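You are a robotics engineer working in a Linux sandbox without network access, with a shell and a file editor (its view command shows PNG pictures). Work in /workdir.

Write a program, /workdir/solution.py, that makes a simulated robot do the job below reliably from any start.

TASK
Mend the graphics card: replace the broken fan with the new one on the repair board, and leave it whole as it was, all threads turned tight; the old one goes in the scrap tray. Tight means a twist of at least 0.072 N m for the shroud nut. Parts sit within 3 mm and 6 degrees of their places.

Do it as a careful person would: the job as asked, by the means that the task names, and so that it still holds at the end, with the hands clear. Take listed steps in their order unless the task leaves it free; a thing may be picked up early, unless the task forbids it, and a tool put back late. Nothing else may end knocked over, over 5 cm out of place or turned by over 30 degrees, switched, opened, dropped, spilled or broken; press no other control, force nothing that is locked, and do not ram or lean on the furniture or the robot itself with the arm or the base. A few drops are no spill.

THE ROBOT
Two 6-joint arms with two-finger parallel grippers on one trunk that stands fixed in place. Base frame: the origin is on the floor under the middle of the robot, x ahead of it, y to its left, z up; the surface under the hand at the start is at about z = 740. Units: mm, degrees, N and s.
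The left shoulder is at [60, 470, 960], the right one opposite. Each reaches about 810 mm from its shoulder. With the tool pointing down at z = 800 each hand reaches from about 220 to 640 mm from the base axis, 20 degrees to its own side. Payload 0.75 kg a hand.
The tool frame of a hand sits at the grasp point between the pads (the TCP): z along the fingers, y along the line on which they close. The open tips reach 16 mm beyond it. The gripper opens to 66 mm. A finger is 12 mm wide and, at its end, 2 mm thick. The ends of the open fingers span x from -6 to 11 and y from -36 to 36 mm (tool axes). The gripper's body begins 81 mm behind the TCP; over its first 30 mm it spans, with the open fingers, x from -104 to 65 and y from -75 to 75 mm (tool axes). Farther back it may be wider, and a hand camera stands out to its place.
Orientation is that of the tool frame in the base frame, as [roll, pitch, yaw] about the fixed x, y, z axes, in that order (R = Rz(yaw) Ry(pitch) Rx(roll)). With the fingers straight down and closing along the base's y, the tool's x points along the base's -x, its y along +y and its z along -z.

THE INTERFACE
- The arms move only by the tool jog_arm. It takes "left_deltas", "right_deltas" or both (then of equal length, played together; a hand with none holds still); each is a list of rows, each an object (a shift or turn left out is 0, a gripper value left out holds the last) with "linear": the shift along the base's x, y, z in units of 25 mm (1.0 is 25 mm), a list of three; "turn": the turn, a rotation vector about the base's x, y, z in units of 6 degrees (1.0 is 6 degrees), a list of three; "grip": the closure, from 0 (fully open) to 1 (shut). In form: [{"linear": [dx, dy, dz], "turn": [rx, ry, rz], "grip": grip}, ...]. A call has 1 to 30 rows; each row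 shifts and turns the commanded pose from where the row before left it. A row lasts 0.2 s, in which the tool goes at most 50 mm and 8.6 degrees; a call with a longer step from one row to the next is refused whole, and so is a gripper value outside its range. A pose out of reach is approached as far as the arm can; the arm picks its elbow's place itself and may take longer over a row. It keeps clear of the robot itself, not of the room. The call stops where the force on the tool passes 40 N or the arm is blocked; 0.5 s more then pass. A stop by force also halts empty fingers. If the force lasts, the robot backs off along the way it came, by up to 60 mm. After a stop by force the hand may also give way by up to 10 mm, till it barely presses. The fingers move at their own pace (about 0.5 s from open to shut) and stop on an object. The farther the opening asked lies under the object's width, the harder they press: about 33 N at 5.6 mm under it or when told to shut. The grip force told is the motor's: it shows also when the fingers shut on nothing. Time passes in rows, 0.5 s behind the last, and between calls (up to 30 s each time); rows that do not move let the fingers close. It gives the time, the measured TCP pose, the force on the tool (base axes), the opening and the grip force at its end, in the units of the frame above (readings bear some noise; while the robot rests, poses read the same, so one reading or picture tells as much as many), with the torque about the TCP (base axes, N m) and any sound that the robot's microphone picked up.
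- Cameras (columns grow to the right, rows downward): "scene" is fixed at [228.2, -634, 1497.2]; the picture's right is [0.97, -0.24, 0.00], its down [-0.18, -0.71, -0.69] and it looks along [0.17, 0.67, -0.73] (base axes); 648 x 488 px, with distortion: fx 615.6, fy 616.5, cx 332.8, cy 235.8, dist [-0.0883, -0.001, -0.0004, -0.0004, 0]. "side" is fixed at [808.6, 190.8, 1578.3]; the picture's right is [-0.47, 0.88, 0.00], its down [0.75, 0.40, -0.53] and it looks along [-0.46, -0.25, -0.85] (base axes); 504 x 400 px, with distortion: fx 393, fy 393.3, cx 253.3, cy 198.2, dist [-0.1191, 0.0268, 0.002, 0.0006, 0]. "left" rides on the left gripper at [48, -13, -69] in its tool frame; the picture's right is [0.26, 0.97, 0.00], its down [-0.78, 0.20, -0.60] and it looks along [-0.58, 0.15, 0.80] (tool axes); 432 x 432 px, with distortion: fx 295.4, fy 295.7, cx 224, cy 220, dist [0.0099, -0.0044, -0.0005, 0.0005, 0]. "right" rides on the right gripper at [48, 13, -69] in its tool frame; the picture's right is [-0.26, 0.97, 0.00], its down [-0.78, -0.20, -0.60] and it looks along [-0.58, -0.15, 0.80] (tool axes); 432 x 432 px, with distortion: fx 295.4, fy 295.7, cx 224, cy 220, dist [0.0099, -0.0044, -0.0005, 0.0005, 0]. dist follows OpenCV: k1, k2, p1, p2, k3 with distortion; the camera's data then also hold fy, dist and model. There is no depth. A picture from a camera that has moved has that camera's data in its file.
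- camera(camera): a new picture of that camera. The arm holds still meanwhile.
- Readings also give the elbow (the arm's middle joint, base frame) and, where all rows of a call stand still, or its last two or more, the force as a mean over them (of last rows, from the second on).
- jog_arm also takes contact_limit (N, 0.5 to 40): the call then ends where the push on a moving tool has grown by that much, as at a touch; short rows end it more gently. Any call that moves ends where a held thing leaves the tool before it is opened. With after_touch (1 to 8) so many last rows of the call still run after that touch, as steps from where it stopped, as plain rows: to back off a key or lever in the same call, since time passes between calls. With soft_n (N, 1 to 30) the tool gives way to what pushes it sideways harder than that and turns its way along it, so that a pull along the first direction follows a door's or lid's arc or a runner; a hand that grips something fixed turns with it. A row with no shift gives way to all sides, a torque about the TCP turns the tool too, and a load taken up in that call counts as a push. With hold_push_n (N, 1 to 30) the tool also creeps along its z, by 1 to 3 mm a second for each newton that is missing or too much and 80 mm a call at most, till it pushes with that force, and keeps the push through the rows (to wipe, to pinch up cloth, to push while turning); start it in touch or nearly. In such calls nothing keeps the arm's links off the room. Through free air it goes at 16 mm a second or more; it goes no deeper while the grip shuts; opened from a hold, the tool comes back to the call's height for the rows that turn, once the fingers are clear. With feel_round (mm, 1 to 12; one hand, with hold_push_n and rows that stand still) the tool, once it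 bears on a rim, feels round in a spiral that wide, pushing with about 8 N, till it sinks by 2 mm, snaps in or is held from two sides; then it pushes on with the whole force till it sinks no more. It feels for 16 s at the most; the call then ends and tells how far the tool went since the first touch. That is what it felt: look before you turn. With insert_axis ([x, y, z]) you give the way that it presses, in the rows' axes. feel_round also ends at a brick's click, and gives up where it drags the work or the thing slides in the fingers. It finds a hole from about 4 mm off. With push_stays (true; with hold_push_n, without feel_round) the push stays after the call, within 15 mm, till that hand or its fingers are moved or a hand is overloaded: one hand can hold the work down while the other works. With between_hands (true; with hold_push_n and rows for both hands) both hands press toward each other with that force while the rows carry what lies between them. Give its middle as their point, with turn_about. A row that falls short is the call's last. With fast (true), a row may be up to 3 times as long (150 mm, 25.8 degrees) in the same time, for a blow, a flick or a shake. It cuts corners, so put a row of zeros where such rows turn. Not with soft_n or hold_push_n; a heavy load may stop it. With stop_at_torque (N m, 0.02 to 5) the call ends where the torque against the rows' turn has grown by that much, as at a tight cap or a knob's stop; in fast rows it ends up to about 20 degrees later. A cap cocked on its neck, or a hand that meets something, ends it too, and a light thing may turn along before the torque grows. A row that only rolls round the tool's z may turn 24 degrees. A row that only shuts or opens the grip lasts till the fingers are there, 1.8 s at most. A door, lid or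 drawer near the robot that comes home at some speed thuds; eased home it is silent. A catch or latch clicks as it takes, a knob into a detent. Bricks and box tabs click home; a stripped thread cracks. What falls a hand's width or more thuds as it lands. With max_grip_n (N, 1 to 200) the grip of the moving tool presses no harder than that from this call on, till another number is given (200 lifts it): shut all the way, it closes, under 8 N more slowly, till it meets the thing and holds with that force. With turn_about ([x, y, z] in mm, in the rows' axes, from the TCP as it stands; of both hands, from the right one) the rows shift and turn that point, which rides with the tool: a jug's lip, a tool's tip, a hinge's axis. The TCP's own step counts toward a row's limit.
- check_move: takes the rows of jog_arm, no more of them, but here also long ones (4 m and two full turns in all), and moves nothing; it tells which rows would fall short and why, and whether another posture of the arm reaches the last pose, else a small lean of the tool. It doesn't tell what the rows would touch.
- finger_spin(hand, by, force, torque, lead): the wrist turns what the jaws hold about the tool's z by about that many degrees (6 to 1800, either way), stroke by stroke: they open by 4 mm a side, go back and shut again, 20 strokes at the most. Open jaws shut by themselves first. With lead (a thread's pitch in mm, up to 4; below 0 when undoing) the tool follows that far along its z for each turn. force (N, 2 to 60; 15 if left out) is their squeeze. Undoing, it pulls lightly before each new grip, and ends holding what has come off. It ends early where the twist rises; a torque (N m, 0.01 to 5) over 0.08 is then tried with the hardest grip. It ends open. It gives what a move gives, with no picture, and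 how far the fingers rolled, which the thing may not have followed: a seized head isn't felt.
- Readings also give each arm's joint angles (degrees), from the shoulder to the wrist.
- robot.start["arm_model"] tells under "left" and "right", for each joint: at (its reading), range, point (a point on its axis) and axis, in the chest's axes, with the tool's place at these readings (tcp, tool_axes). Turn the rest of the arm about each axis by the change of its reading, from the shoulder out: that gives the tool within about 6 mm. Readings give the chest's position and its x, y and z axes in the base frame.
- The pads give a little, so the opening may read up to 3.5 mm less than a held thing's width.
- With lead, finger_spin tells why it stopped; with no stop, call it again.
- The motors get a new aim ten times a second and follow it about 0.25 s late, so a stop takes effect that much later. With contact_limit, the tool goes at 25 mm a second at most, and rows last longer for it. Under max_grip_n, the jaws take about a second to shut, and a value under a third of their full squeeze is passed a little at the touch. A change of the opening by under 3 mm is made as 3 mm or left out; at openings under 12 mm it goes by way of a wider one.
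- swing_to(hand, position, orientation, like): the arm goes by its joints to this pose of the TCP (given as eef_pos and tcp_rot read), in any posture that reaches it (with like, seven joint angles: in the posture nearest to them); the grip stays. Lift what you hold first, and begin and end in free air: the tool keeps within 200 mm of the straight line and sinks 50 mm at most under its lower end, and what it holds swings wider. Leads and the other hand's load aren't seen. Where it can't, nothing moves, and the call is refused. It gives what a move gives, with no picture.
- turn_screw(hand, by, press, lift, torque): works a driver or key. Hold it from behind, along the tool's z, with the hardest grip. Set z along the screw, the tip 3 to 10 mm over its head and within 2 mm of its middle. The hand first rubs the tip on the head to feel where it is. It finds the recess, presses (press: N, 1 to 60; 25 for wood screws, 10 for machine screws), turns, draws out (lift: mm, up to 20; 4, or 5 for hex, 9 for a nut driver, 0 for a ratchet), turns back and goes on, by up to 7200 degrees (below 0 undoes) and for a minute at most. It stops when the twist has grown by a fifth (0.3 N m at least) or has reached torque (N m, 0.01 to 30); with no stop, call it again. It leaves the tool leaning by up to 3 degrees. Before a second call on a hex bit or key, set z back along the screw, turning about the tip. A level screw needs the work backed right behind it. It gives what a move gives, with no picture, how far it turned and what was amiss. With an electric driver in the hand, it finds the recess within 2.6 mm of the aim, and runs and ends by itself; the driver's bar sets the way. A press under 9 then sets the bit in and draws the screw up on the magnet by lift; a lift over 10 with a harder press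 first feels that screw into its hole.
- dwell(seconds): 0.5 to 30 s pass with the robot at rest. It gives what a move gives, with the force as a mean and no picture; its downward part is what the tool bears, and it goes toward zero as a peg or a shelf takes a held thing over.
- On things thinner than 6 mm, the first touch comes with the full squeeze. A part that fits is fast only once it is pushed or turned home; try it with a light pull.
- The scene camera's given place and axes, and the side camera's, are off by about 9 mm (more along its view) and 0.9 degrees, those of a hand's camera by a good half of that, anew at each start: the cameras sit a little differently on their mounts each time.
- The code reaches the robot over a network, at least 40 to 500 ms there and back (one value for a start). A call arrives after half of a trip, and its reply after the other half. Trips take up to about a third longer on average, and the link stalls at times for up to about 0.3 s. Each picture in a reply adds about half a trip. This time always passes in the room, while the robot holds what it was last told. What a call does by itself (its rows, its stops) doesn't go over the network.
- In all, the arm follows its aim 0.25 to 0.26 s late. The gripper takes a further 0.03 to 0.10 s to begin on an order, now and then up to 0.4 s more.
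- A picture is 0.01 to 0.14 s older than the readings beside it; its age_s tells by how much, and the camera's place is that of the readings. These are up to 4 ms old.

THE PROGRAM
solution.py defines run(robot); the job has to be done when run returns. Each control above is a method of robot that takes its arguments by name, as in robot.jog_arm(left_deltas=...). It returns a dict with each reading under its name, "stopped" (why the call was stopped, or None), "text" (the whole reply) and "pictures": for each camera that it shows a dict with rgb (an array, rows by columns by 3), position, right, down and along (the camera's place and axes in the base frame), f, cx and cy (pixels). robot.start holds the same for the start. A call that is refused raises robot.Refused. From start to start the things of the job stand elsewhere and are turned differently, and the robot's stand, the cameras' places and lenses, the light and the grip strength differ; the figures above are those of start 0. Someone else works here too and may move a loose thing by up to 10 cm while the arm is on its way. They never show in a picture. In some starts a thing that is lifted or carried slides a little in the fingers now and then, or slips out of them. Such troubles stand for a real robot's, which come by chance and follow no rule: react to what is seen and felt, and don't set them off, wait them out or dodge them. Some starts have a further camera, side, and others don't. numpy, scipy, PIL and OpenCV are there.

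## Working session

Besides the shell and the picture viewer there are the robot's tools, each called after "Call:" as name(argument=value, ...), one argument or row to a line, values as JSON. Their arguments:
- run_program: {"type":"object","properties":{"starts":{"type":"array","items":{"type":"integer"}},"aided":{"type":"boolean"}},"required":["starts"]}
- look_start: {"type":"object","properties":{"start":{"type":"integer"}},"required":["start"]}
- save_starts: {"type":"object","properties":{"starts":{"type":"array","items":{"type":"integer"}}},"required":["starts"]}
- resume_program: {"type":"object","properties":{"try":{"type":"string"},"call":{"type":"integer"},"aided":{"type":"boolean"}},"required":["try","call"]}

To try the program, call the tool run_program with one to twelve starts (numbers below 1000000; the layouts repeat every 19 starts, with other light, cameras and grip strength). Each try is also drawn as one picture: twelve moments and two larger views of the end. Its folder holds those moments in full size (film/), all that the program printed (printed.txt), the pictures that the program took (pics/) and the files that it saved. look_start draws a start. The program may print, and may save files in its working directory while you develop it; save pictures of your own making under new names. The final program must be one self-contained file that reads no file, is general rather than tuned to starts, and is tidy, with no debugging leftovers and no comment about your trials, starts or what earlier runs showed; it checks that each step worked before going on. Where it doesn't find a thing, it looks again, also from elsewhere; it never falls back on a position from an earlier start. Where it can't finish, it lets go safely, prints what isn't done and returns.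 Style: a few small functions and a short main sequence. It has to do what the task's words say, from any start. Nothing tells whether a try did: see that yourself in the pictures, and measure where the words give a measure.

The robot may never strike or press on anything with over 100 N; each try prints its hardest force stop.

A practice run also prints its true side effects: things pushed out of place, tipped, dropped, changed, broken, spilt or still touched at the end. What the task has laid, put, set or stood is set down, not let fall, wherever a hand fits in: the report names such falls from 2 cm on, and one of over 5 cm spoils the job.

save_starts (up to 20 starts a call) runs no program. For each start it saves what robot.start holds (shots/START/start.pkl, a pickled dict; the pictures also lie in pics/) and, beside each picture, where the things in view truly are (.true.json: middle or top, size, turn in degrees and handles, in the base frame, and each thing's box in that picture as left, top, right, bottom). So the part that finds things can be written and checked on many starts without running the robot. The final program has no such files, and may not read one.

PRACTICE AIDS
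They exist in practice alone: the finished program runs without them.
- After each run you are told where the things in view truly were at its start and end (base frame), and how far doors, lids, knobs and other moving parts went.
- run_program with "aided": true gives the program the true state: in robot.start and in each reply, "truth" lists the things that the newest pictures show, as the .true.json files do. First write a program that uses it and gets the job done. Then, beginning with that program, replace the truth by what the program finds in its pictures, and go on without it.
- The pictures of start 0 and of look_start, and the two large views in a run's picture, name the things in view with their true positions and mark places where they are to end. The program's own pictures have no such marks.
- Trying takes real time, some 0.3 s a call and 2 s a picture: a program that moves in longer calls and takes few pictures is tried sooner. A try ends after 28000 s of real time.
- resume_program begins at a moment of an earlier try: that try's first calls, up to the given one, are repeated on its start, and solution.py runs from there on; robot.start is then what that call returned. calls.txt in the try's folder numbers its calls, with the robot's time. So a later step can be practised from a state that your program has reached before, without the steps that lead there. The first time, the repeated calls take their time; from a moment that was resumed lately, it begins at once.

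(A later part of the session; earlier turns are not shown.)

```bash
cd /workdir && sed -n 380,720p dev/core.py; cat dev/dbg.py
```

```text
                columns, rows = np.round(turned[:, :2] / pitch + 85).astype(int).T
                for part, out in zip(slope, turned[:, 6:].T):
                    kernel = np.zeros((171, 171), np.float32)
                    np.add.at(kernel, (rows, columns), -out)
                    score += cv2.filter2D(part, -1, kernel, borderType=cv2.BORDER_CONSTANT)
        best = scores.max(0) * (xs < BOARD[1, 0] + 35)
        for _ in range(4):
            cell = np.unravel_index(best.argmax(), best.shape)
            T = flat((xs[cell], ys[cell], level), wrapped(yaws[scores[:, cell[0], cell[1]].argmax()], self.symmetry))
            yield from [T] + [T @ flat(yaw=turn) @ pose((0, -5, 16), (-35, 0, 0)) for turn in self.props]
            best[np.hypot(xs - xs[cell], ys - ys[cell]) < self.size[0] / 2] = 0


class Card(Thing):
    """The card in its brackets, known by its contacts and by the posts under its studs."""

    size = np.array([82, 190, 49])
    blocks = [(-4, 0, 72, 170, 12), (0, 0, 54, 172, 26)] + [(x, y, 10, 10, 49) for x, y, _ in STUDS] \
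        + [(0, y, 83, 34, 16) for y in (-78.5, 78.5)]

    def shape(self, eye):
        contacts = moved(rectangle(2.9, 43.9, 0, 0.5), flat((-37.2, -2.5, 11.7)))
        return [("warm", np.vstack([contacts] + [hexagon(stud + (0, 0, 38.5), 4.68) for stud in STUDS]))]


class Tray(Thing):
    size = np.array([110, 130, 25])

    def shape(self, eye):
        return [("warm", silhouette(rectangle(55, 65, 25, 8), eye, 25))]


class Shroud(Thing):
    size, sure = np.array([58, 156, 13]), 0.9
    rise = 10.5   # how far above its seat it meets its studs
    grips = list(product((0, 180), range(-30, 31, 10)))
    windows = [ring((0, y, 12), 22)[:, :3] for y in (-31, 31)]
    outline = np.vstack([rectangle(29.05, 78.1, 13, 4)] + [ring((0, y, 13), 22.85, -1) for y in (-31, 31)])

    def shape(self, eye):
        return [("red", self.outline[~facing(self.outline, eye)])]


class UpturnedShroud(Shroud):
    """The shroud on its back, with the skirts along its sides standing up."""

    sure, upright = 0.95, pose((0, 0, 13), (180, 0, 0))

    def shape(self, eye):
        eye, outline = carry(inv(self.upright), eye), self.outline.copy()
        skirt = np.abs(outline[:, 0]) > 29
        past_skirts = np.abs(outline[:, 0] * eye[2] - eye[0] * 13) < 26 * abs(eye[2] - 13)
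        outline[:, 2] -= (facing(outline, eye) == (eye[2] > 13)) * np.where(skirt, 11.5, 1.5)
        return [("red", moved(outline[skirt | past_skirts], self.upright))]


class LeaningShroud(UpturnedShroud):
    """The shroud with its side towards -y propped up. It is taken by the bar between its windows."""

    size, width, opening, depth = np.array([156, 58, 13]), 18, 44, 4
    upright, props, windows = flat(yaw=90), (0, 180), ()


class Fan(Thing):
    size, symmetry, sure, rise = np.array([50, 50, 12]), 90, 0.72, 5.5
    props = range(0, 360, 90)
    grips = [(turn, 0) for turn in props]
    frame, hub = "dark", "pale"

    def shape(self, eye):
        return [(self.frame, silhouette(rectangle(25, 25, 12, 4), eye, 12)),
                ("dark", np.vstack([ring((x, y, 12), 2.15, count=12) for x in (-20, 20) for y in (-20, 20)])),
                (self.hub, ring((0, 0, 11.65), 7.6, count=32))]


class BrokenFan(Fan):
    frame, hub, depth = "drab", "warm", 4


class Nut(Thing):
    size, symmetry, sure, rise, depth, squeeze = np.array([16, 16, 20]), 1, 0.58, 3.5, 8, 200
    grips = [(turn, 0) for turn in range(0, 360, 30)]
    turns = 0   # by which it has been run down its thread

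    def sits(self, T):
        off = gap(T, self.seat)
        return norm(off[:2]) < 4.5 and off[2] < 3

    def shape(self, eye):
        foot = ring((0, 0, 0), 6.35)
        return [("steel", ring((0, 0, 20), 8.16)), ("cool", foot[facing(foot, eye)])]


class ToppledNut(Thing):
    """A nut on its side, with its head towards -y."""

    size, symmetry, sure, depth = np.array([16, 20, 16]), 360, 0.77, 2.5
    grips = [(0, -5), (180, 5), (90, 0), (-90, 0)]
    upright = pose((0, 10, 8), (90, 0, 0))

    def shape(self, eye):
        middle, half = np.degrees(np.arctan2(eye[0], eye[2])) / 2, np.linspace(-1, 1, 5)
        bright = np.vstack([barrel(8.1, -9.85, middle + 80 * half), barrel(6.05, 9.85, middle + 65 * half)])
        return [("steel", moved(bright, flat((0, 0, 8))))]


# ---------------------------------------------------------------- arms

JOINTS = [0, 1, 3, 4, 5, 6]
FRICTION = np.array([0.13, 0.8, 0.37, 0.14, 0.16, 0.1])   # degrees by which each joint trails its command
SMALLEST = np.array([0.04, 0.08, 0.07, 0.1, 0.1, 0.15])   # degrees below which a joint is left alone
STIFFNESS = np.array([1.0, 2.3, 2.7, 0.6, 1.3, 0.2])      # N m per degree
ROLL = 165                                                # degrees that the wrist rolls either way
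WORK_AREA = np.array([360, 0, 748])                       # the middle of what lies before the robot, base frame
OFFSETS = np.array([1.2, 0.8, 0.8, 2.5, 2.5, 5.0])        # degrees by which each joint's reading may be off
TRUNK = (186, 838)                                        # x and z of the corner of the trunk's foot, with a margin
TIPS = np.array([3.3, 0, 16])                             # the middle between the fingertips, tool frame
BODY = np.array([(-104, 25, -140), (-104, 25, -81), (-45, 75, -81), (45, 75, -81), (65, 25, -81)])
HAND = np.vstack(finger_bodies(66) + [BODY, BODY * (1, -1, 1)])   # the corners of the open hand


class Arm:
    """One arm and its camera. Poses are true poses in the card's frame."""

    def __init__(self, robot, side):
        self.robot, self.side, self.sign = robot, side, 1 if side == "left" else -1
        self.yaw = -90 * self.sign
        self.rest = downward((20, 350 * self.sign, 200), self.yaw)
        model, chest = robot.start["arm_model"][side], np.array(robot.start["chest position"])
        self.at = np.array(model["at"])[JOINTS]
        self.range = np.array(model["range"])[JOINTS]
        self.points = np.array(model["point"])[JOINTS] + chest
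        self.axes = np.array(model["axis"])[JOINTS]
        self.axes /= norm(self.axes, axis=1, keepdims=True)
        self.tcp = pose(model["tcp"] + chest, turn_of(np.array(model["tool_axes"]).T))
        self.errors = np.r_[np.zeros(6), -WORK_AREA, 0]   # joint offsets, then the base's place and yaw
        self.spread = np.diag(np.r_[OFFSETS, 12, 12, 5, 5] ** 2)
        self.friction, self.sag = FRICTION, np.array([0, -1.1, -0.4, 0, 0, 0])
        self.q = self.at
        self.read(robot.start)
        self.command, self.halted = self.reading.copy(), False   # after a halt the command is only roughly known
        self.mount = inv(self.reading) @ Picture(robot.start["pictures"][side]).given
        self.load = self.grasp = None

    def chain(self, q):
        """The tool's pose in the base frame at these joint angles, and its change per degree."""
        T, axes, points = np.eye(4), [], []
        for axis, point, angle in zip(self.axes, self.points, q - self.at):
            axes.append(T[:3, :3] @ axis)
            points.append(carry(T, point))
            joint = pose(point, axis * angle)
            joint[:3, 3] -= joint[:3, :3] @ point
            T = T @ joint
        T = T @ self.tcp
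        return T, np.r_[np.radians(np.cross(axes, T[:3, 3] - points)).T, np.transpose(axes)]

    def solve(self, goal, q):
        """The joint angles, near q, for a pose in the base frame."""
        for _ in range(40):
            T, slope = self.chain(q)
            step = np.linalg.solve(slope.T @ slope + 1e-3 * np.eye(6), slope.T @ gap(goal, T))
            q = (q + step / max(1, np.abs(step).max() / 12)).clip(*self.range.T)
            if np.abs(step).max() < 0.003:
                break
        return q

    def placed(self, errors):
        return flat(errors[6:9], errors[9]) @ self.chain(self.q + errors[:6])[0]

    @property
    def tool(self):
        return self.placed(self.errors)

    @property
    def held(self):
        return self.tool @ self.grasp

    @property
    def view(self):
        return inv(self.tool @ self.mount)

    @property
    def rolled(self):
        """The wrist's roll, clockwise as seen from above."""
        return -self.sign * self.q[5]

    def in_base(self, T):
        return inv(flat(self.errors[6:9], self.errors[9])) @ T

    def anchor(self, T):
        """Makes a flat pose the origin of the arm's frame."""
        base = inv(T) @ flat(self.errors[6:9], self.errors[9])
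        self.errors[6:] = *base[:3, 3], heading(base)

    def angles_for(self, goal, near):
        return self.solve(self.in_base(goal), near + self.errors[:6]) - self.errors[:6]

    def stretch(self, goal):
        """The share of its easy reach that a pose takes; one at the trunk or past the wrist's roll is beyond it."""
        T = self.in_base(goal)
        x, y, z = carry(T, (0, 0, -200)) - self.points[1]
        at_trunk = (carry(T, HAND)[:, ::2] < TRUNK).all(1).any()
        return norm((x, y, z)) / 584 + at_trunk + (abs(wrapped(np.degrees(np.arctan2(y, x)) - heading(T))) > ROLL)

    def read(self, reply):
        self.reply, before = reply, self.q
        turn = Rotation.from_euler("xyz", reply[self.side + "_tcp_rot"], degrees=True)
        self.reading = pose(reply[self.side + "_eef_pos"], turn.as_rotvec(degrees=True))
        self.q = self.solve(self.reading, np.array(reply[self.side + "_joint angles"])[JOINTS])
        self.width = reply[self.side + "_width"]
        self.spread[:6, :6] += np.diag(np.minimum(0.03 + 0.01 * np.abs(self.q - before), 0.15) ** 2)

    def jog(self, rows, **options):
        for first in range(0, len(rows), 30):
            self.read(self.robot.jog_arm(**{self.side + "_deltas": rows[first:first + 30]}, **options))
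            if self.reply["stopped"] or "out of reach" in self.reply["text"]:
                self.command, self.halted = self.chain(self.q + self.sag)[0], True
                break

    def swing(self, goal):
        """A move by the joints, after which the commanded pose is known exactly."""
        q = self.angles_for(goal, self.at * (1, 1, 1, 1, 1, 0)) + self.sag
        self.command, self.halted = self.chain(q)[0], False
        turn = Rotation.from_matrix(self.command[:3, :3]).as_euler("xyz", degrees=True)
        self.read(self.robot.swing_to(hand=self.side, position=list(self.command[:3, 3]), orientation=list(turn),
                                      like=list(np.insert(q, 2, 0))))

    def rows_to(self, q, longest=48):
        """The rows that take the command to these joint angles."""
        goal = self.chain(q)[0]
        step, self.command = gap(goal, self.command), goal
        count = int(max(norm(step[:3]) / longest, norm(step[3:]) / 8.4)) + 1
        return [{"linear": list(step[:3] / 25 / count), "turn": list(step[3:] / 6 / count)} for _ in range(count)]

    def steer(self, goal, step=30, free=True):
        """One straight move, with each joint's command leading it by what its friction takes."""
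        start, q, rows = self.tool, self.q, []
        turn = self.rolled - wrapped(self.rolled - heading(goal) + heading(start))
        count = int(max(norm(gap(goal, start)[:3]) / step, abs(turn) / 7.5, norm(goal[:3, 2] - start[:3, 2]) * 10)) + 1
        for i in range(1, count + 1):
            onward = self.angles_for(between(start, goal, turn, i / count), q)
            way = np.clip((onward - q) * count / SMALLEST, -1, 1)
            if i == 1:
                rows += self.rows_to(q + self.sag + 0.7 * way * self.friction)
            q = onward
            rows += self.rows_to(q + self.sag + way * self.friction)
        self.jog(rows)
        if free and not self.reply["stopped"]:
            short = (q - self.q).clip(-1, 1) * (np.abs(way) == 1)
            self.sag += short * (0.7 if count > 3 else 0.35)
            self.friction = (self.friction + 0.12 * short * way).clip(0.6 * FRICTION, 1.6 * FRICTION)

    def go(self, goal, within, step=30):
        """Steers through free air until the tool is that near its goal."""
        sag, lasting = self.sag.copy(), []
        for attempt in range(14):
            self.steer(goal, step)
            miss = gap(goal, self.tool)
            lasting = lasting[-2:] + [miss[:3]]
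            if self.reply["stopped"] or attempt > 2 and (np.dot(lasting, miss[:3]) > (within + 3) ** 2).all():
                self.sag = sag
                raise Mishap(self.reply["stopped"] or f"the {self.side} arm does not get to its aim")
            if max(norm(miss[:2]), abs(miss[2]) / 2, norm(miss[3:])) < within * (1 + attempt / 8):
                return
        self.sag = sag

    def lean_on(self, force):
        """Leaves the joints where they are, pressing down with this force (pulling, below 0)."""
        torque = np.degrees(self.chain(self.q)[1][2]) / 1000 * -force
        self.jog(self.rows_to(self.q + self.sag + torque / STIFFNESS, 3))

    def roll_to(self, angle, step=23.5, **options):
        """Rolls the wrist, and tells whether a rising twist ended that."""
        turn = angle - self.rolled
        count = int(abs(turn) / step) + 1
        rows = [{"turn": list(self.command[:3, 2] * turn / 6 / count)}] * count
        self.command = self.command @ pose(turn=(0, 0, turn))
        self.jog(rows, **options)
        if self.reply["stopped"] and "torque" not in self.reply["stopped"]:
            raise Mishap(f"the {self.side} wrist was stopped: {self.reply['stopped']}")
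        return bool(self.reply["stopped"])

    def open(self, width, **options):
        self.jog([{"grip": float(np.clip(1 - width / 66, 0, 1))}], **options)

    def unroll(self):
        self.roll_to(wrapped(self.rolled + heading(self.tool) - self.yaw))

    def picture(self):
        """A new picture, from which the load's pose in the hand is corrected; fingers and load are left out of it."""
        picture = Picture(self.robot.camera(camera=self.side)["pictures"][self.side])
        for body in finger_bodies(self.width):
            picture.hide(inv(self.mount), body)
        if self.load:
            slide = self.load.width / 11
            grasp, share = self.load.refit(picture, inv(self.mount), self.grasp, (0.7, slide, slide, 2 * slide, 1, 1.5))
            if share > 0.6 * self.load.sure:
                self.grasp = grasp
            picture.hide(inv(self.mount) @ self.grasp, self.load.corners, self.load.windows)
        return picture

    def calibrate(self):
        """Finds how the camera sits on its mount, from the fingers at two openings."""
        sights, given = [], self.mount
        for width in (38, 66):
            self.open(width)
            outline = finger_outline(self.width)
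            picture = Picture(self.robot.camera(camera=self.side)["pictures"][self.side])
            sights.insert(0, (picture, lambda x: inv(given @ pose(x[:3], x[3:])), lambda eye, o=outline: o))
        x, _, _, share = search(sights, np.zeros(6), np.diag([4, 4, 8, 0.5, 0.5, 0.5]) ** 2)
        self.mount = given @ pose(x[:3], x[3:])
        return share

    def locate(self, picture, marks):
        """Corrects the arm's errors from a picture of things that are fixed in the card's frame."""
        sights = [(picture, lambda x, T=mark.pose: inv(self.placed(x) @ self.mount) @ T, mark.shape) for mark in marks]
        self.spread[6:, 6:] += np.diag([0.3, 0.3, 0.1, 0.15]) ** 2
        result = fit(sights, self.errors, self.spread, 7)
        if result[3] < 0.6:
            result = max(result, search(sights, self.errors, self.spread), key=lambda r: r[2])
        if result[2] > 30 and result[3] > 0.5:
            self.errors, self.spread = result[:2]
            return True
        return False

    def bring(self, goal, within, step=30):
        """Takes the load to a pose."""
        self.go(goal @ inv(self.grasp), within, step)
        if not self.holds(self.load):
            raise Mishap(f"the {self.load.name} left the fingers")

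    def holds(self, thing):
        return abs(self.width - thing.width) < 4.5

    def grip(self, thing, turn=0, shift=0, lean=0):
        """The tool's pose in the frame of a thing that it holds."""
        tips = (0, shift, thing.depth + 4.7 * abs(np.sin(np.radians(lean))))
        return flat(yaw=turn) @ downward(tips, self.yaw, lean) @ pose(-TIPS)


# ======================= DEV ONLY
import pickle, time, traceback, copy
np.set_printoptions(precision=2, suppress=True, linewidth=200)
LOG = []; STATE = []; GOS = []; SNAP = {}; ARMS = {}; JOB = []
VERBOSE = globals().get('VERBOSE', False); RESUME = globals().get('RESUME', None); STOP = globals().get('STOP', 99)
_lines = open('log.txt', 'w')
def note(*a):
    print(*a, file=_lines); _lines.flush()
_print = print
def say(*a):
    _print(*a); note(*a)
class Proxy:
    def __init__(s, robot):
        s._r = robot; s.start = robot.start; s.Refused = robot.Refused; s.n = 0; s.last = robot.start; s.truth = {}; s.t = 0; LOG.append(('start', {}, robot.start))
        s.now = robot.start
        if RESUME: s.start = pickle.load(open('/workdir/runs/%s/snap.pkl' % RESUME[0], 'rb'))[RESUME[-1]][1]
    def __getattr__(s, name):
        def f(**k):
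            r = getattr(s._r, name)(**k); s.n += 1; LOG.append((name, k, r)); s.last = r; s.t = r.get('time') or s.t
            extra = [l[:160] for l in r['text'].split('\n') if not l.startswith(('time', 'left_', 'right_', 'chest', 'taken', 'left joints allow', 'right joints allow', 'stops so far'))]
            if extra and name != 'check_move': note('  #', s.n, name, {a: b for a, b in k.items() if 'deltas' not in a and a not in ('position', 'orientation', 'like')}, extra)
            return r
        return f
_init = Arm.__init__
def init(s, *a, **k):
    _init(s, *a, **k); ARMS[s.side] = s
Arm.__init__ = init
THINGS = {}
_tinit = Thing.__init__
def tinit(s, *a, **k):
    _tinit(s, *a, **k); THINGS[s.name] = s
Thing.__init__ = tinit
def checkpoint(name):
    r = ARMS['left'].robot
    arms = {k: copy.deepcopy({a: (b.name if a == 'load' and b else b) for a, b in A.__dict__.items() if a != 'robot'}) for k, A in ARMS.items()}
    SNAP[name] = (r.n, r.start, arms, JOB[0].arm.side, {k: copy.deepcopy((t.pose, t.seat, t.lost)) for k, t in THINGS.items()})
    pickle.dump(SNAP, open('snap.pkl', 'wb'))
def restore(run, name):
    n, start, arms, side, things = pickle.load(open('/workdir/runs/%s/snap.pkl' % run, 'rb'))[name]
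    robot = ARMS['left'].robot
    robot.n = n; robot.start = start; LOG[0] = ('start', {}, start); LOG.extend([('old', {}, {})] * n)
    for k, d in arms.items():
        A = ARMS[k]; A.__dict__.update(d)
        if A.load: A.load = THINGS[A.load]
    for k, v in things.items(): THINGS[k].pose, THINGS[k].seat, THINGS[k].lost = v
    JOB[0].arm = ARMS[side]
def tr(name):
    name = {'new fan': 'fan', 'good fan': 'fan', 'shroud': 'fan shroud', 'leaning shroud': 'fan shroud', 'upturned shroud': 'fan shroud'}.get(name, 'shroud nut' if 'nut' in name else name)
    return [(*[int(v) for v in t['centre']], int(t['yaw']), t['tilt']) for t in ARMS['left'].robot.last.get('truth', []) if t['name'] == name and 'centre' in t]
def six(T): return np.r_[T[:3, 3], turn_of(T)]
def st(A, tag, name=None):
    name = name or (A.load.name if A.load else '')
    note(tag, A.side, '#', A.robot.n, 'load' if A.load else 'tool', six(A.held) if A.load else A.tool[:3, 3], 'roll %.1f' % A.rolled, 'w', A.width, 'z %.1f' % A.reading[2, 3], 'F', A.reply[A.side + '_ft_force'], A.reply[A.side + '_wrist_torque'][2], tr(name))
_go = Arm.go; MISS = []
def go(s, goal, *a, **k):
    n = s.robot.n; MISS.clear()
    try: r = _go(s, goal, *a, **k)
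    except Mishap:
        note('  HELD', goal[:3, 3], a, *[m[:3] for m in MISS]); raise
    if VERBOSE or s.robot.n - n > 7: note('  go', s.side, goal[:3, 3], a, 'calls', s.robot.n - n, 'miss', gap(goal, s.tool), '#', s.robot.n)
    GOS.append((s.robot.n - n, a, k, gap(goal, s.tool), list(MISS), s.robot.n)); return r
Arm.go = go
_steer = Arm.steer
DROP = globals().get('DROP', 0); RNG = []
def steer(s, goal, step=30, free=True):
    if DROP and s.load and free and s.holds(s.load) and s.load.seat is not None:
        if not RNG: RNG.append(np.random.default_rng(int(abs(s.robot.start['left_eef_pos'][0] * 1000 + s.robot.start['right_eef_pos'][1] * 10)) + globals().get('SEED', 0)))
        if RNG[0].random() < DROP.get(s.load.name.split()[-1], 0) * (0.3 + norm(gap(goal, s.tool)[:2]) / 10) and s.load.name + str(COUNT[0]) not in RNG:
            RNG.append(s.load.name + str(COUNT[0]))
            _steer(s, between(s.tool, goal, wrapped(heading(goal) - heading(s.tool)), RNG[0].random()), step, free)
            at = s.held[:3, 3]; s.open(min(66, s.width + 9)); s.jog([{}, {}]); s.robot.camera(camera=s.side)
            say('DROPPED', s.load.name, 'at', at, tr(s.load.name), '#', s.robot.n)
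            s.width = 66 if s.holds(s.load) else s.width
            raise Mishap('dropped')
    _steer(s, goal, step, free); MISS.append(gap(goal, s.tool))
    if not free: st(s, 'pressed')
Arm.steer = steer
_roll = Arm.roll_to
def roll(s, *a, **k):
    r = _roll(s, *a, **k)
    if s.width < 20: st(s, 'rolled', 'nut')
    return r
Arm.roll_to = roll
_pic = Arm.picture
def pic(s, *a, **k):
    STATE.append(dict(n=s.robot.n + 1, side=s.side, q=s.q.copy(), errors=s.errors.copy(), spread=s.spread.copy(), mount=s.mount.copy(), tool=s.tool, width=s.width, load=s.load and s.load.name, grasp=s.grasp, fits=[], things={k: t.pose for k, t in THINGS.items()}))
    p = _pic(s, *a, **k); p.n = s.robot.n
    if s.load and STATE[-1]['load'] != (STATE[-2]['load'] if len(STATE) > 1 else None): note('  tips', s.load.name, '%.1f' % carry(inv(s.grasp), hand_points(s.width))[:, 2].min(), 'sank', (s.tool - STATE[-2].get('located', STATE[-2]['tool']))[:3, 3] if len(STATE) > 1 else '')
    cv2.imwrite('n%04d.jpg' % p.n, p.rgb[:, :, ::-1].clip(0, 255).astype(np.uint8)); return p
Arm.picture = pic
_fit = fit
LASTFIT = []
def fit(*a, **k):
    r = _fit(*a, **k); LASTFIT.append(r[2:]); return r
_loc = Arm.locate
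def loc(s, p, marks, *a, **k):
    T = s.tool; LASTFIT.clear(); r = _loc(s, p, marks, *a, **k)
    note('  locate', s.side, '#', s.robot.n, r, '%d %.2f' % max(LASTFIT), len(LASTFIT), 'jump', gap(s.tool, T)); STATE[-1]['located'] = s.tool; STATE[-1]['marks'] = [m.name for m in marks]; return r
Arm.locate = loc
_refit = Thing.refit
def refit(s, p, view, start, spread, *a, **k):
    T, share = _refit(s, p, view, start, spread, *a, **k); held = any(A.load is s for A in ARMS.values())
    if share > 0.6 or spread not in ((6, 7, 7, 14, 5, 3), (3, 3, 3, 2, 2, 3)): note('  held ' if held else '  refit', s.name, '#', getattr(p, 'n', ARMS['left'].robot.n), '%.2f' % share, 'by', six(inv(start) @ T), *(() if held else ('at', T[:3, 3])), tr(s.name))
    if STATE: STATE[-1]['fits'].append((s.name, view @ T, share))
    return T, share
Thing.refit = refit
_choose = Job.choose
def choose(s, thing, goals, most):
    r = _choose(s, thing, goals, most); note('  choose', thing.name, most, r and (r[0].side, *r[1:], 'cramped', s.cramped(thing.pose @ r[0].grip(thing, *r[1:]), thing))); return r
Job.choose = choose
_spot = Job.free_spot
def spot(s, thing, *a):
    r = _spot(s, thing, *a); note('  spot', thing.name, r[:2, 3]); return r
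Job.free_spot = spot
def LOST(name):
    def after(job):
        for A in job.arms:
            A.read(job.robot.now); A.command = A.chain(A.q + A.sag)[0]
        job.arm = min(job.arms, key=lambda A: abs(A.tool[1, 3]))
        for A in job.arms: A.swing(raised(A.tool, 10))
        THINGS[name].lost = True
    return after
_persist = Job.persist
COUNT = [0]
def persist(s, step, *things):
    JOB[:] = [s]; i = COUNT[0]; COUNT[0] += 1
    if RESUME and i < RESUME[1]: return True
    if RESUME and i == RESUME[1]:
        restore(RESUME[0], RESUME[2] if len(RESUME) > 2 else RESUME[1])
        if 'AFTER' in globals(): (LOST(AFTER) if isinstance(AFTER, str) else AFTER)(s)
    if i >= STOP: return True
    checkpoint(i); note('STEP', i, step.__name__, *[t.name for t in things], '#', s.robot.n, 't', s.robot.t, 'cpu %.0f' % time.process_time())
    return _persist(s, step, *things)
Job.persist = persist
def print(*a, **k):
    if k: return _print(*a, **k)
    say(*a, '#', ARMS['left'].robot.n)
_run = run
def run(robot):
    t = time.time(); c = time.process_time()
    try: _run(Proxy(robot))
    except Exception: say(traceback.format_exc())
    note('real %.0f cpu %.1f' % (time.time() - t, time.process_time() - c))
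    pickle.dump((LOG, STATE), open('log.pkl', 'wb')); pickle.dump(GOS, open('gos.pkl', 'wb'))
```

```bash
cd /workdir && ls runs | tail -30; ls -la runs/064_start316 | grep -v jpg; grep -n "STEP\|DROPPED\|leaning\|does not\|out of reach\|left the" runs/064_start316/log.txt | cut -c1-260 | head -60
```

```text
057_start312
057_start313
057_start314
058_start293
059_start293
060_start313
061_start291
061_start292
061_start293
061_start294
061_start295
061_start296
061_start297
061_start298
061_start299
061_start312
061_start313
061_start314
062_start299
063_start291
064_start315
064_start316
064_start317
064_start318
064_start319
064_start320
064_start321
064_start322
064_start323
064_start324
total 64584
drwxr-xr-x   4 agent agent     4096 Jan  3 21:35 .
drwxr-xr-x 259 agent agent    12288 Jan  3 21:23 ..
-rw-r--r--   1 agent agent     9041 Jan  1  1970 calls.txt
drwxr-xr-x   2 agent agent     4096 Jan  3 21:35 film
-rw-r--r--   1 agent agent  1297549 Jan  1  1970 film.png
-rw-r--r--   1 agent agent    26090 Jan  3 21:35 gos.pkl
-rw-r--r--   1 agent agent 52115318 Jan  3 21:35 log.pkl
-rw-r--r--   1 agent agent    21341 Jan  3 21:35 log.txt
drwxr-xr-x   2 agent agent    12288 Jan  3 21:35 pics
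-rw-r--r--   1 agent agent      668 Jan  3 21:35 printed.txt
-rw-r--r--   1 agent agent  8168006 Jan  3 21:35 snap.pkl
-rw-r--r--   1 agent agent    67004 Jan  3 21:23 solution.py
1:STEP 0 prepare # 0 t 0 cpu 0
2:STEP 1 survey # 10 t 13.2 cpu 1
20:STEP 2 take_off left nut # 49 t 73.7 cpu 10
52:STEP 3 take_off right nut # 145 t 249.3 cpu 12
84:STEP 4 take_off shroud # 240 t 424.8 cpu 14
104:STEP 5 scrap broken fan # 272 t 475.6 cpu 16
117:DROPPED broken fan at [  44.93 -173.4    56.42] [(437, -227, 758, -91, 0)] # 295
123:STEP 6 install new fan # 303 t 525.5 cpu 23
145:STEP 7 install shroud # 341 t 587.1 cpu 26
154:  refit leaning shroud # 357 1.00 by [ -0.34  13.68 -10.13  34.39   0.04   0.73] at [75.6  19.66 -0.15] [(469, -7, 754, -89, 0)]
155:  refit leaning shroud # 357 1.00 by [  0.31  13.   -10.67  35.23  -0.44   0.59] at [75.53 19.69 -0.19] [(469, -7, 754, -89, 0)]
171:  # 381 jog_arm {} ['stopped in row 1 (left hand): the held thing left the tool; the commanded pose is now the measured one']
173:stopped in row 1 (left hand): the held thing left the tool; the commanded pose is now the measured one # 381
178:  refit leaning shroud # 388 0.94 by [-5.19  0.9   4.32 -8.32 -1.06  0.71] at [40.24 11.2  19.02] [(438, -15, 773, -89, 44)]
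179:  refit leaning shroud # 388 0.99 by [  3.01  17.95 -13.72  -8.8   -0.06   1.8 ] at [39.82 12.98 22.47] [(438, -15, 773, -89, 44)]
180:  refit leaning shroud # 390 0.93 by [-0.19  0.11 -0.77  1.1  -0.31 -0.6 ] at [39.36 13.17 21.84] [(438, -15, 773, -89, 44)]
182:the right arm does not get to its aim # 396
183:  refit leaning shroud # 402 0.99 by [ 4.23  0.26  5.74 -7.92 -0.73  0.99] at [40.49 13.77 20.56] [(438, -15, 773, -89, 44)]
184:  refit leaning shroud # 402 1.00 by [ -1.62  20.85 -13.38  -8.02  -0.92   0.78] at [40.41 13.6  21.08] [(438, -15, 773, -89, 44)]
185:  refit leaning shroud # 404 0.95 by [ 2.03 -1.28 -1.32  0.7  -0.16 -0.24] at [38.61 11.54 21.  ] [(438, -15, 773, -89, 44)]
187:the right arm does not get to its aim # 409
188:  refit leaning shroud # 415 0.99 by [ 4.44  1.14  5.08 -8.23 -0.86  0.85] at [38.83 13.57 19.51] [(438, -15, 773, -89, 44)]
189:  refit leaning shroud # 415 0.99 by [ -3.37  20.07 -15.14  -8.35  -1.08   0.62] at [38.77 13.36 20.09] [(438, -15, 773, -89, 44)]
190:  refit leaning shroud # 417 0.96 by [ 0.24  0.72  1.54  1.28  0.13 -0.  ] at [40.35 13.15 20.72] [(438, -15, 773, -89, 44)]
192:the right arm does not get to its aim # 422
193:  refit leaning shroud # 428 1.00 by [ 3.45  1.53  6.16 -8.02 -0.69  1.07] at [39.77 14.55 20.17] [(438, -15, 773, -89, 44)]
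194:  refit leaning shroud # 428 1.00 by [ -2.34  20.42 -14.02  -8.14  -0.94   0.8 ] at [39.7  14.32 20.81] [(438, -15, 773, -89, 44)]
195:  refit leaning shroud # 430 0.94 by [ 1.49 -0.51  0.89  0.95 -0.27 -0.41] at [40.03 13.06 21.17] [(438, -15, 773, -89, 44)]
197:the right arm does not get to its aim # 435
198:  refit leaning shroud # 441 0.98 by [ 3.83  0.15  5.93 -7.88 -0.82  0.93] at [40.5  14.17 20.77] [(438, -15, 773, -89, 44)]
199:  refit leaning shroud # 441 0.98 by [ -2.    19.1  -14.32  -7.99  -1.02   0.71] at [40.44 13.99 21.31] [(438, -15, 773, -89, 44)]
200:  refit leaning shroud # 443 0.95 by [ 2.07 -0.56 -0.64  0.7  -0.18 -0.28] at [39.69 12.09 20.68] [(438, -15, 773, -89, 44)]
202:the right arm does not get to its aim # 448
203:  refit leaning shroud # 454 0.99 by [ 4.84  2.46  5.76 -7.92 -0.85  0.92] at [40.3  13.16 19.31] [(438, -15, 773, -89, 44)]
204:  refit leaning shroud # 454 0.99 by [ -2.78  21.59 -14.46  -8.01   1.01  -1.73] at [40.24 13.01 19.77] [(438, -15, 773, -89, 44)]
205:  refit leaning shroud # 456 0.93 by [ 0.27 -1.62  1.81  0.89 -0.01 -0.22] at [40.34 12.89 21.74] [(438, -15, 773, -89, 44)]
207:the right arm does not get to its aim # 461
209:STEP 8 recover # 461 t 839.9 cpu 95
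214:STEP 9 withdraw # 464 t 844.4 cpu 95
```

```bash
cd /workdir && cat dev/snaplib.py dev/lib.py dev/jm.py; ls dev | tail -30
```

```text
exec(open('/workdir/dev/lib.py').read())
exec(open('/workdir/dev/job.py').read())
class R:
    class Refused(Exception): pass
def job_at(run,step):
    n,start,arms,side,things=pickle.load(open('/workdir/runs/%s/snap.pkl'%run,'rb'))[step]
    r=R(); r.start=start; job=Job(r)
    T={t.name:t for t in [job.card,job.tray,job.shroud,job.toppled]+job.fans+job.nuts}
    for A in job.arms:
        A.__dict__.update(arms[A.side])
        if A.load: A.load=T[A.load]
        if A.side==side: job.arm=A
    for k,v in things.items(): T[k].pose,T[k].seat,T[k].lost=v
    return job
import pickle, sys, os
exec(open('/workdir/dev/core.py').read())
np.set_printoptions(precision=2, suppress=True, linewidth=200)
_cache={}
def load(run):
    if run not in _cache: _cache[run]=pickle.load(open('/workdir/runs/%s/log.pkl'%run,'rb'))
    return _cache[run]
def shot(run,n):
    LOG,STATE=load(run); s=[x for x in STATE if x['n']==n][0]
    p=Picture(LOG[n][2]['pictures'][s['side']])
    for b in finger_bodies(s['width']): p.hide(inv(s['mount']),b)
    p.s=s; p.T=s.get('located',s['tool']); p.view=inv(p.T@s['mount']); p.truth=LOG[n][2].get('truth'); p.name='%s/%d'%(run[:3],n)
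    return p
def rect(p,view,z,x0,x1,y0,y1,sc=8,grid=10):
    xs=np.arange(x0,x1,1/sc); ys=np.arange(y1,y0,-1/sc); X,Y=np.meshgrid(xs,ys)
    px=p.project(carry(view,np.c_[X.ravel(),Y.ravel(),np.full(X.size,z)])).astype(np.float32).reshape(*X.shape,2)
    im=cv2.remap(p.rgb,px[...,0],px[...,1],cv2.INTER_CUBIC); im=(255*(im.clip(0,255)/255.)**0.7).astype(np.uint8); o=im.copy()
    if grid:
        for x in range(int(np.ceil(x0/grid))*grid,int(x1),grid):
            cv2.line(o,(int((x-x0)*sc),0),(int((x-x0)*sc),o.shape[0]),(255,0,255),1); cv2.putText(im,str(x),(int((x-x0)*sc)+2,12),0,0.4,(255,0,255))
        for y in range(int(np.ceil(y0/grid))*grid,int(y1),grid):
            cv2.line(o,(0,int((y1-y)*sc)),(o.shape[1],int((y1-y)*sc)),(255,0,255),1); cv2.putText(im,str(y),(2,int((y1-y)*sc)-2),0,0.4,(255,0,255))
    return cv2.addWeighted(im,0.65,o,0.35,0)
def overlay(p,items,sc=3,reach=2.5,gamma=0.7):
    im=cv2.resize((255*(p.rgb.clip(0,255)/255.)**gamma).astype(np.uint8),None,fx=sc,fy=sc,interpolation=cv2.INTER_CUBIC)
    for view,shape in items:
        f=p.match(view,shape,reach); m=p.miss(view,f); px=p.project(carry(view,f[:,:3]))
        for (u,v),e in zip((px+0.5)*sc-0.5,m):
            cv2.circle(im,(int(round(u)),int(round(v))),1 if sc<3 else 2,(0,255,0) if abs(e)<1 else (255,0,0) if np.isnan(e) else (255,255,0),-1)
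    cv2.putText(im,getattr(p,'name',''),(4,14),0,0.5,(255,0,255))
    return im
def save(ims,out='a.png',cols=3):
    h=max(i.shape[0] for i in ims); w=max(i.shape[1] for i in ims); W=np.zeros((h*((len(ims)+cols-1)//cols),w*min(cols,len(ims)),3),np.uint8)
    for k,i in enumerate(ims): W[(k//cols)*h:(k//cols)*h+i.shape[0],(k%cols)*w:(k%cols)*w+i.shape[1]]=i
    cv2.imwrite(out,W[:,:,::-1])
import sys,glob,cv2,numpy as np
ims=[]
for a in sys.argv[1:]:
    run,lo,hi=a.split(':')
    for f in sorted(glob.glob('/workdir/runs/%s/n*.jpg'%run)):
        n=int(f[-8:-4])
        if int(lo)<=n<=int(hi): im=cv2.imread(f); cv2.putText(im,'%s %d'%(run[9:],n),(4,16),0,0.55,(255,0,255),2); ims.append(im)
cols=4; W=np.zeros((432*((len(ims)+cols-1)//cols),432*min(cols,len(ims)),3),np.uint8)
for k,i in enumerate(ims): W[k//cols*432:k//cols*432+432,k%cols*432:k%cols*432+432]=i
cv2.imwrite('/workdir/dev/o.png',W)
t55.py
t56.py
t57.py
t6.py
t60.py
t61.py
t62.py
t63.py
t64.py
t65.py
t66.py
t67.py
t68.py
t7.py
t70.py
t71.py
t72.py
t73.py
t74.py
t8.py
t80.py
t81.py
t82.py
t83.py
t84.py
t85.py
t86.py
t87.py
t9.py
vis0.py
```

```bash
cd /workdir && sed -n 145,183p runs/064_start316/log.txt | cut -c1-330; python3 dev/jm.py 064_start316:355:392
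```

```text
STEP 7 install shroud # 341 t 587.1 cpu 26
  choose shroud 16 ('right', 0, 0, 0, 'cramped', np.int64(0))
  choose shroud 32 ('right', 0, 0, 0, 'cramped', np.int64(0))
  locate right # 346 False 23 0.82 1 jump [0. 0. 0. 0. 0. 0.]
  refit shroud # 346 1.00 by [-0.22 -0.6  -1.48 -0.09 -0.05 -0.2 ] at [ 97.03 -67.06  -0.34] [(491, -94, 754, -90, 0)]
  locate right # 350 False 0 0.00 7 jump [0. 0. 0. 0. 0. 0.]
  refit shroud # 350 0.01 by [-0.01  1.79  0.58  0.15 -0.01  0.2 ] at [ 97.02 -65.28   0.23] [(469, -7, 754, -89, 0)]
the shroud is not where it was # 350
  refit shroud # 357 1.00 by [-0.44 -0.26 -0.38 -0.2  -0.42  0.42] at [75.56 19.74 -0.38] [(469, -7, 754, -89, 0)]
  refit leaning shroud # 357 1.00 by [ -0.34  13.68 -10.13  34.39   0.04   0.73] at [75.6  19.66 -0.15] [(469, -7, 754, -89, 0)]
  refit leaning shroud # 357 1.00 by [  0.31  13.   -10.67  35.23  -0.44   0.59] at [75.53 19.69 -0.19] [(469, -7, 754, -89, 0)]
  refit upturned shroud # 357 0.89 by [-0.36  3.91  3.45  2.45 -1.34  0.41] at [75.64 23.91  3.45] [(469, -7, 754, -89, 0)]
  refit upturned shroud # 357 0.85 by [ -2.66  18.81 -22.49   1.88  -1.37   1.13] at [75.51 22.83  5.51] [(469, -7, 754, -89, 0)]
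  refit shroud # 359 1.00 by [-0.94  1.84  0.45  0.21 -0.09  0.24] at [74.6  21.57  0.05] [(469, -7, 754, -89, 0)]
  choose shroud 16 ('left', 0, 20, 12, 'cramped', np.int64(1))
  choose shroud 32 ('left', 0, 20, 12, 'cramped', np.int64(1))
  locate left # 364 True 126 0.68 1 jump [-0.38  0.55  0.15 -0.02  0.01  0.01]
  refit shroud # 364 1.00 by [ 0.77 -0.11  0.13 -0.15  0.3  -0.09] at [75.36 21.47  0.18] [(469, -7, 754, -89, 0)]
  locate left # 366 True 37 0.79 1 jump [ 0.04 -0.91  0.24  0.   -0.02 -0.11]
  refit shroud # 366 1.00 by [-0.13 -0.31 -0.44 -0.15  0.08 -0.12] at [75.24 21.15 -0.26] [(469, -7, 754, -89, 0)]
  locate left # 370 False 19 0.70 1 jump [0. 0. 0. 0. 0. 0.]
  refit shroud # 370 1.00 by [-0.07 -0.    0.05 -0.02  0.11  0.1 ] at [75.17 21.15 -0.21] [(469, -7, 754, -89, 0)]
  held  shroud # 373 1.00 by [-0.04 -0.07  0.6   0.09 -0.01 -0.43] [(470, -7, 755, -90, 0)]
  tips shroud 1.9 sank [ 0.6  -0.21  1.29]
  held  shroud # 376 0.98 by [-0.05  0.    0.02 -0.08  0.11 -0.08] [(469, -6, 789, -90, 1)]
  locate left # 376 False 29 0.88 1 jump [0. 0. 0. 0. 0. 0.]
  # 381 jog_arm {} ['stopped in row 1 (left hand): the held thing left the tool; the commanded pose is now the measured one']
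  HELD [-0.14 19.99 88.18] (3, 25) [-48.1  -13.09  -1.29]
stopped in row 1 (left hand): the held thing left the tool; the commanded pose is now the measured one # 381
pressed left # 383 tool [47.69 33.   93.39] roll 44.9 w 30.4 z 841.4 F [0.8, -0.5, -4.7] 0.04 []
  refit shroud # 388 0.75 by [ 1.09 -0.76  1.77 -1.33 -0.25  0.3 ] at [  87.09 -240.76    1.77] [(438, -15, 773, -89, 44)]
  refit shroud # 388 0.61 by [ 0.25  0.25 -0.25  2.2  -0.78  1.3 ] at [  78.25 -201.75   27.75] [(438, -15, 773, -89, 44)]
  refit shroud # 388 0.61 by [-4.05  0.66 -2.43  0.56 -0.33 -0.18] at [  35.95 -201.34   25.57] [(438, -15, 773, -89, 44)]
  refit leaning shroud # 388 0.94 by [-5.19  0.9   4.32 -8.32 -1.06  0.71] at [40.24 11.2  19.02] [(438, -15, 773, -89, 44)]
  refit leaning shroud # 388 0.99 by [  3.01  17.95 -13.72  -8.8   -0.06   1.8 ] at [39.82 12.98 22.47] [(438, -15, 773, -89, 44)]
  refit leaning shroud # 390 0.93 by [-0.19  0.11 -0.77  1.1  -0.31 -0.6 ] at [39.36 13.17 21.84] [(438, -15, 773, -89, 44)]
  HELD [ 43.96  13.08 122.84] (3, 40) [ 11.58  12.12 -28.99] [ 10.5   13.36 -16.67] [12.26 16.69  3.29] [ 10.22  14.82 -12.67]
the right arm does not get to its aim # 396
  refit leaning shroud # 402 0.99 by [ 4.23  0.26  5.74 -7.92 -0.73  0.99] at [40.49 13.77 20.56] [(438, -15, 773, -89, 44)]
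```

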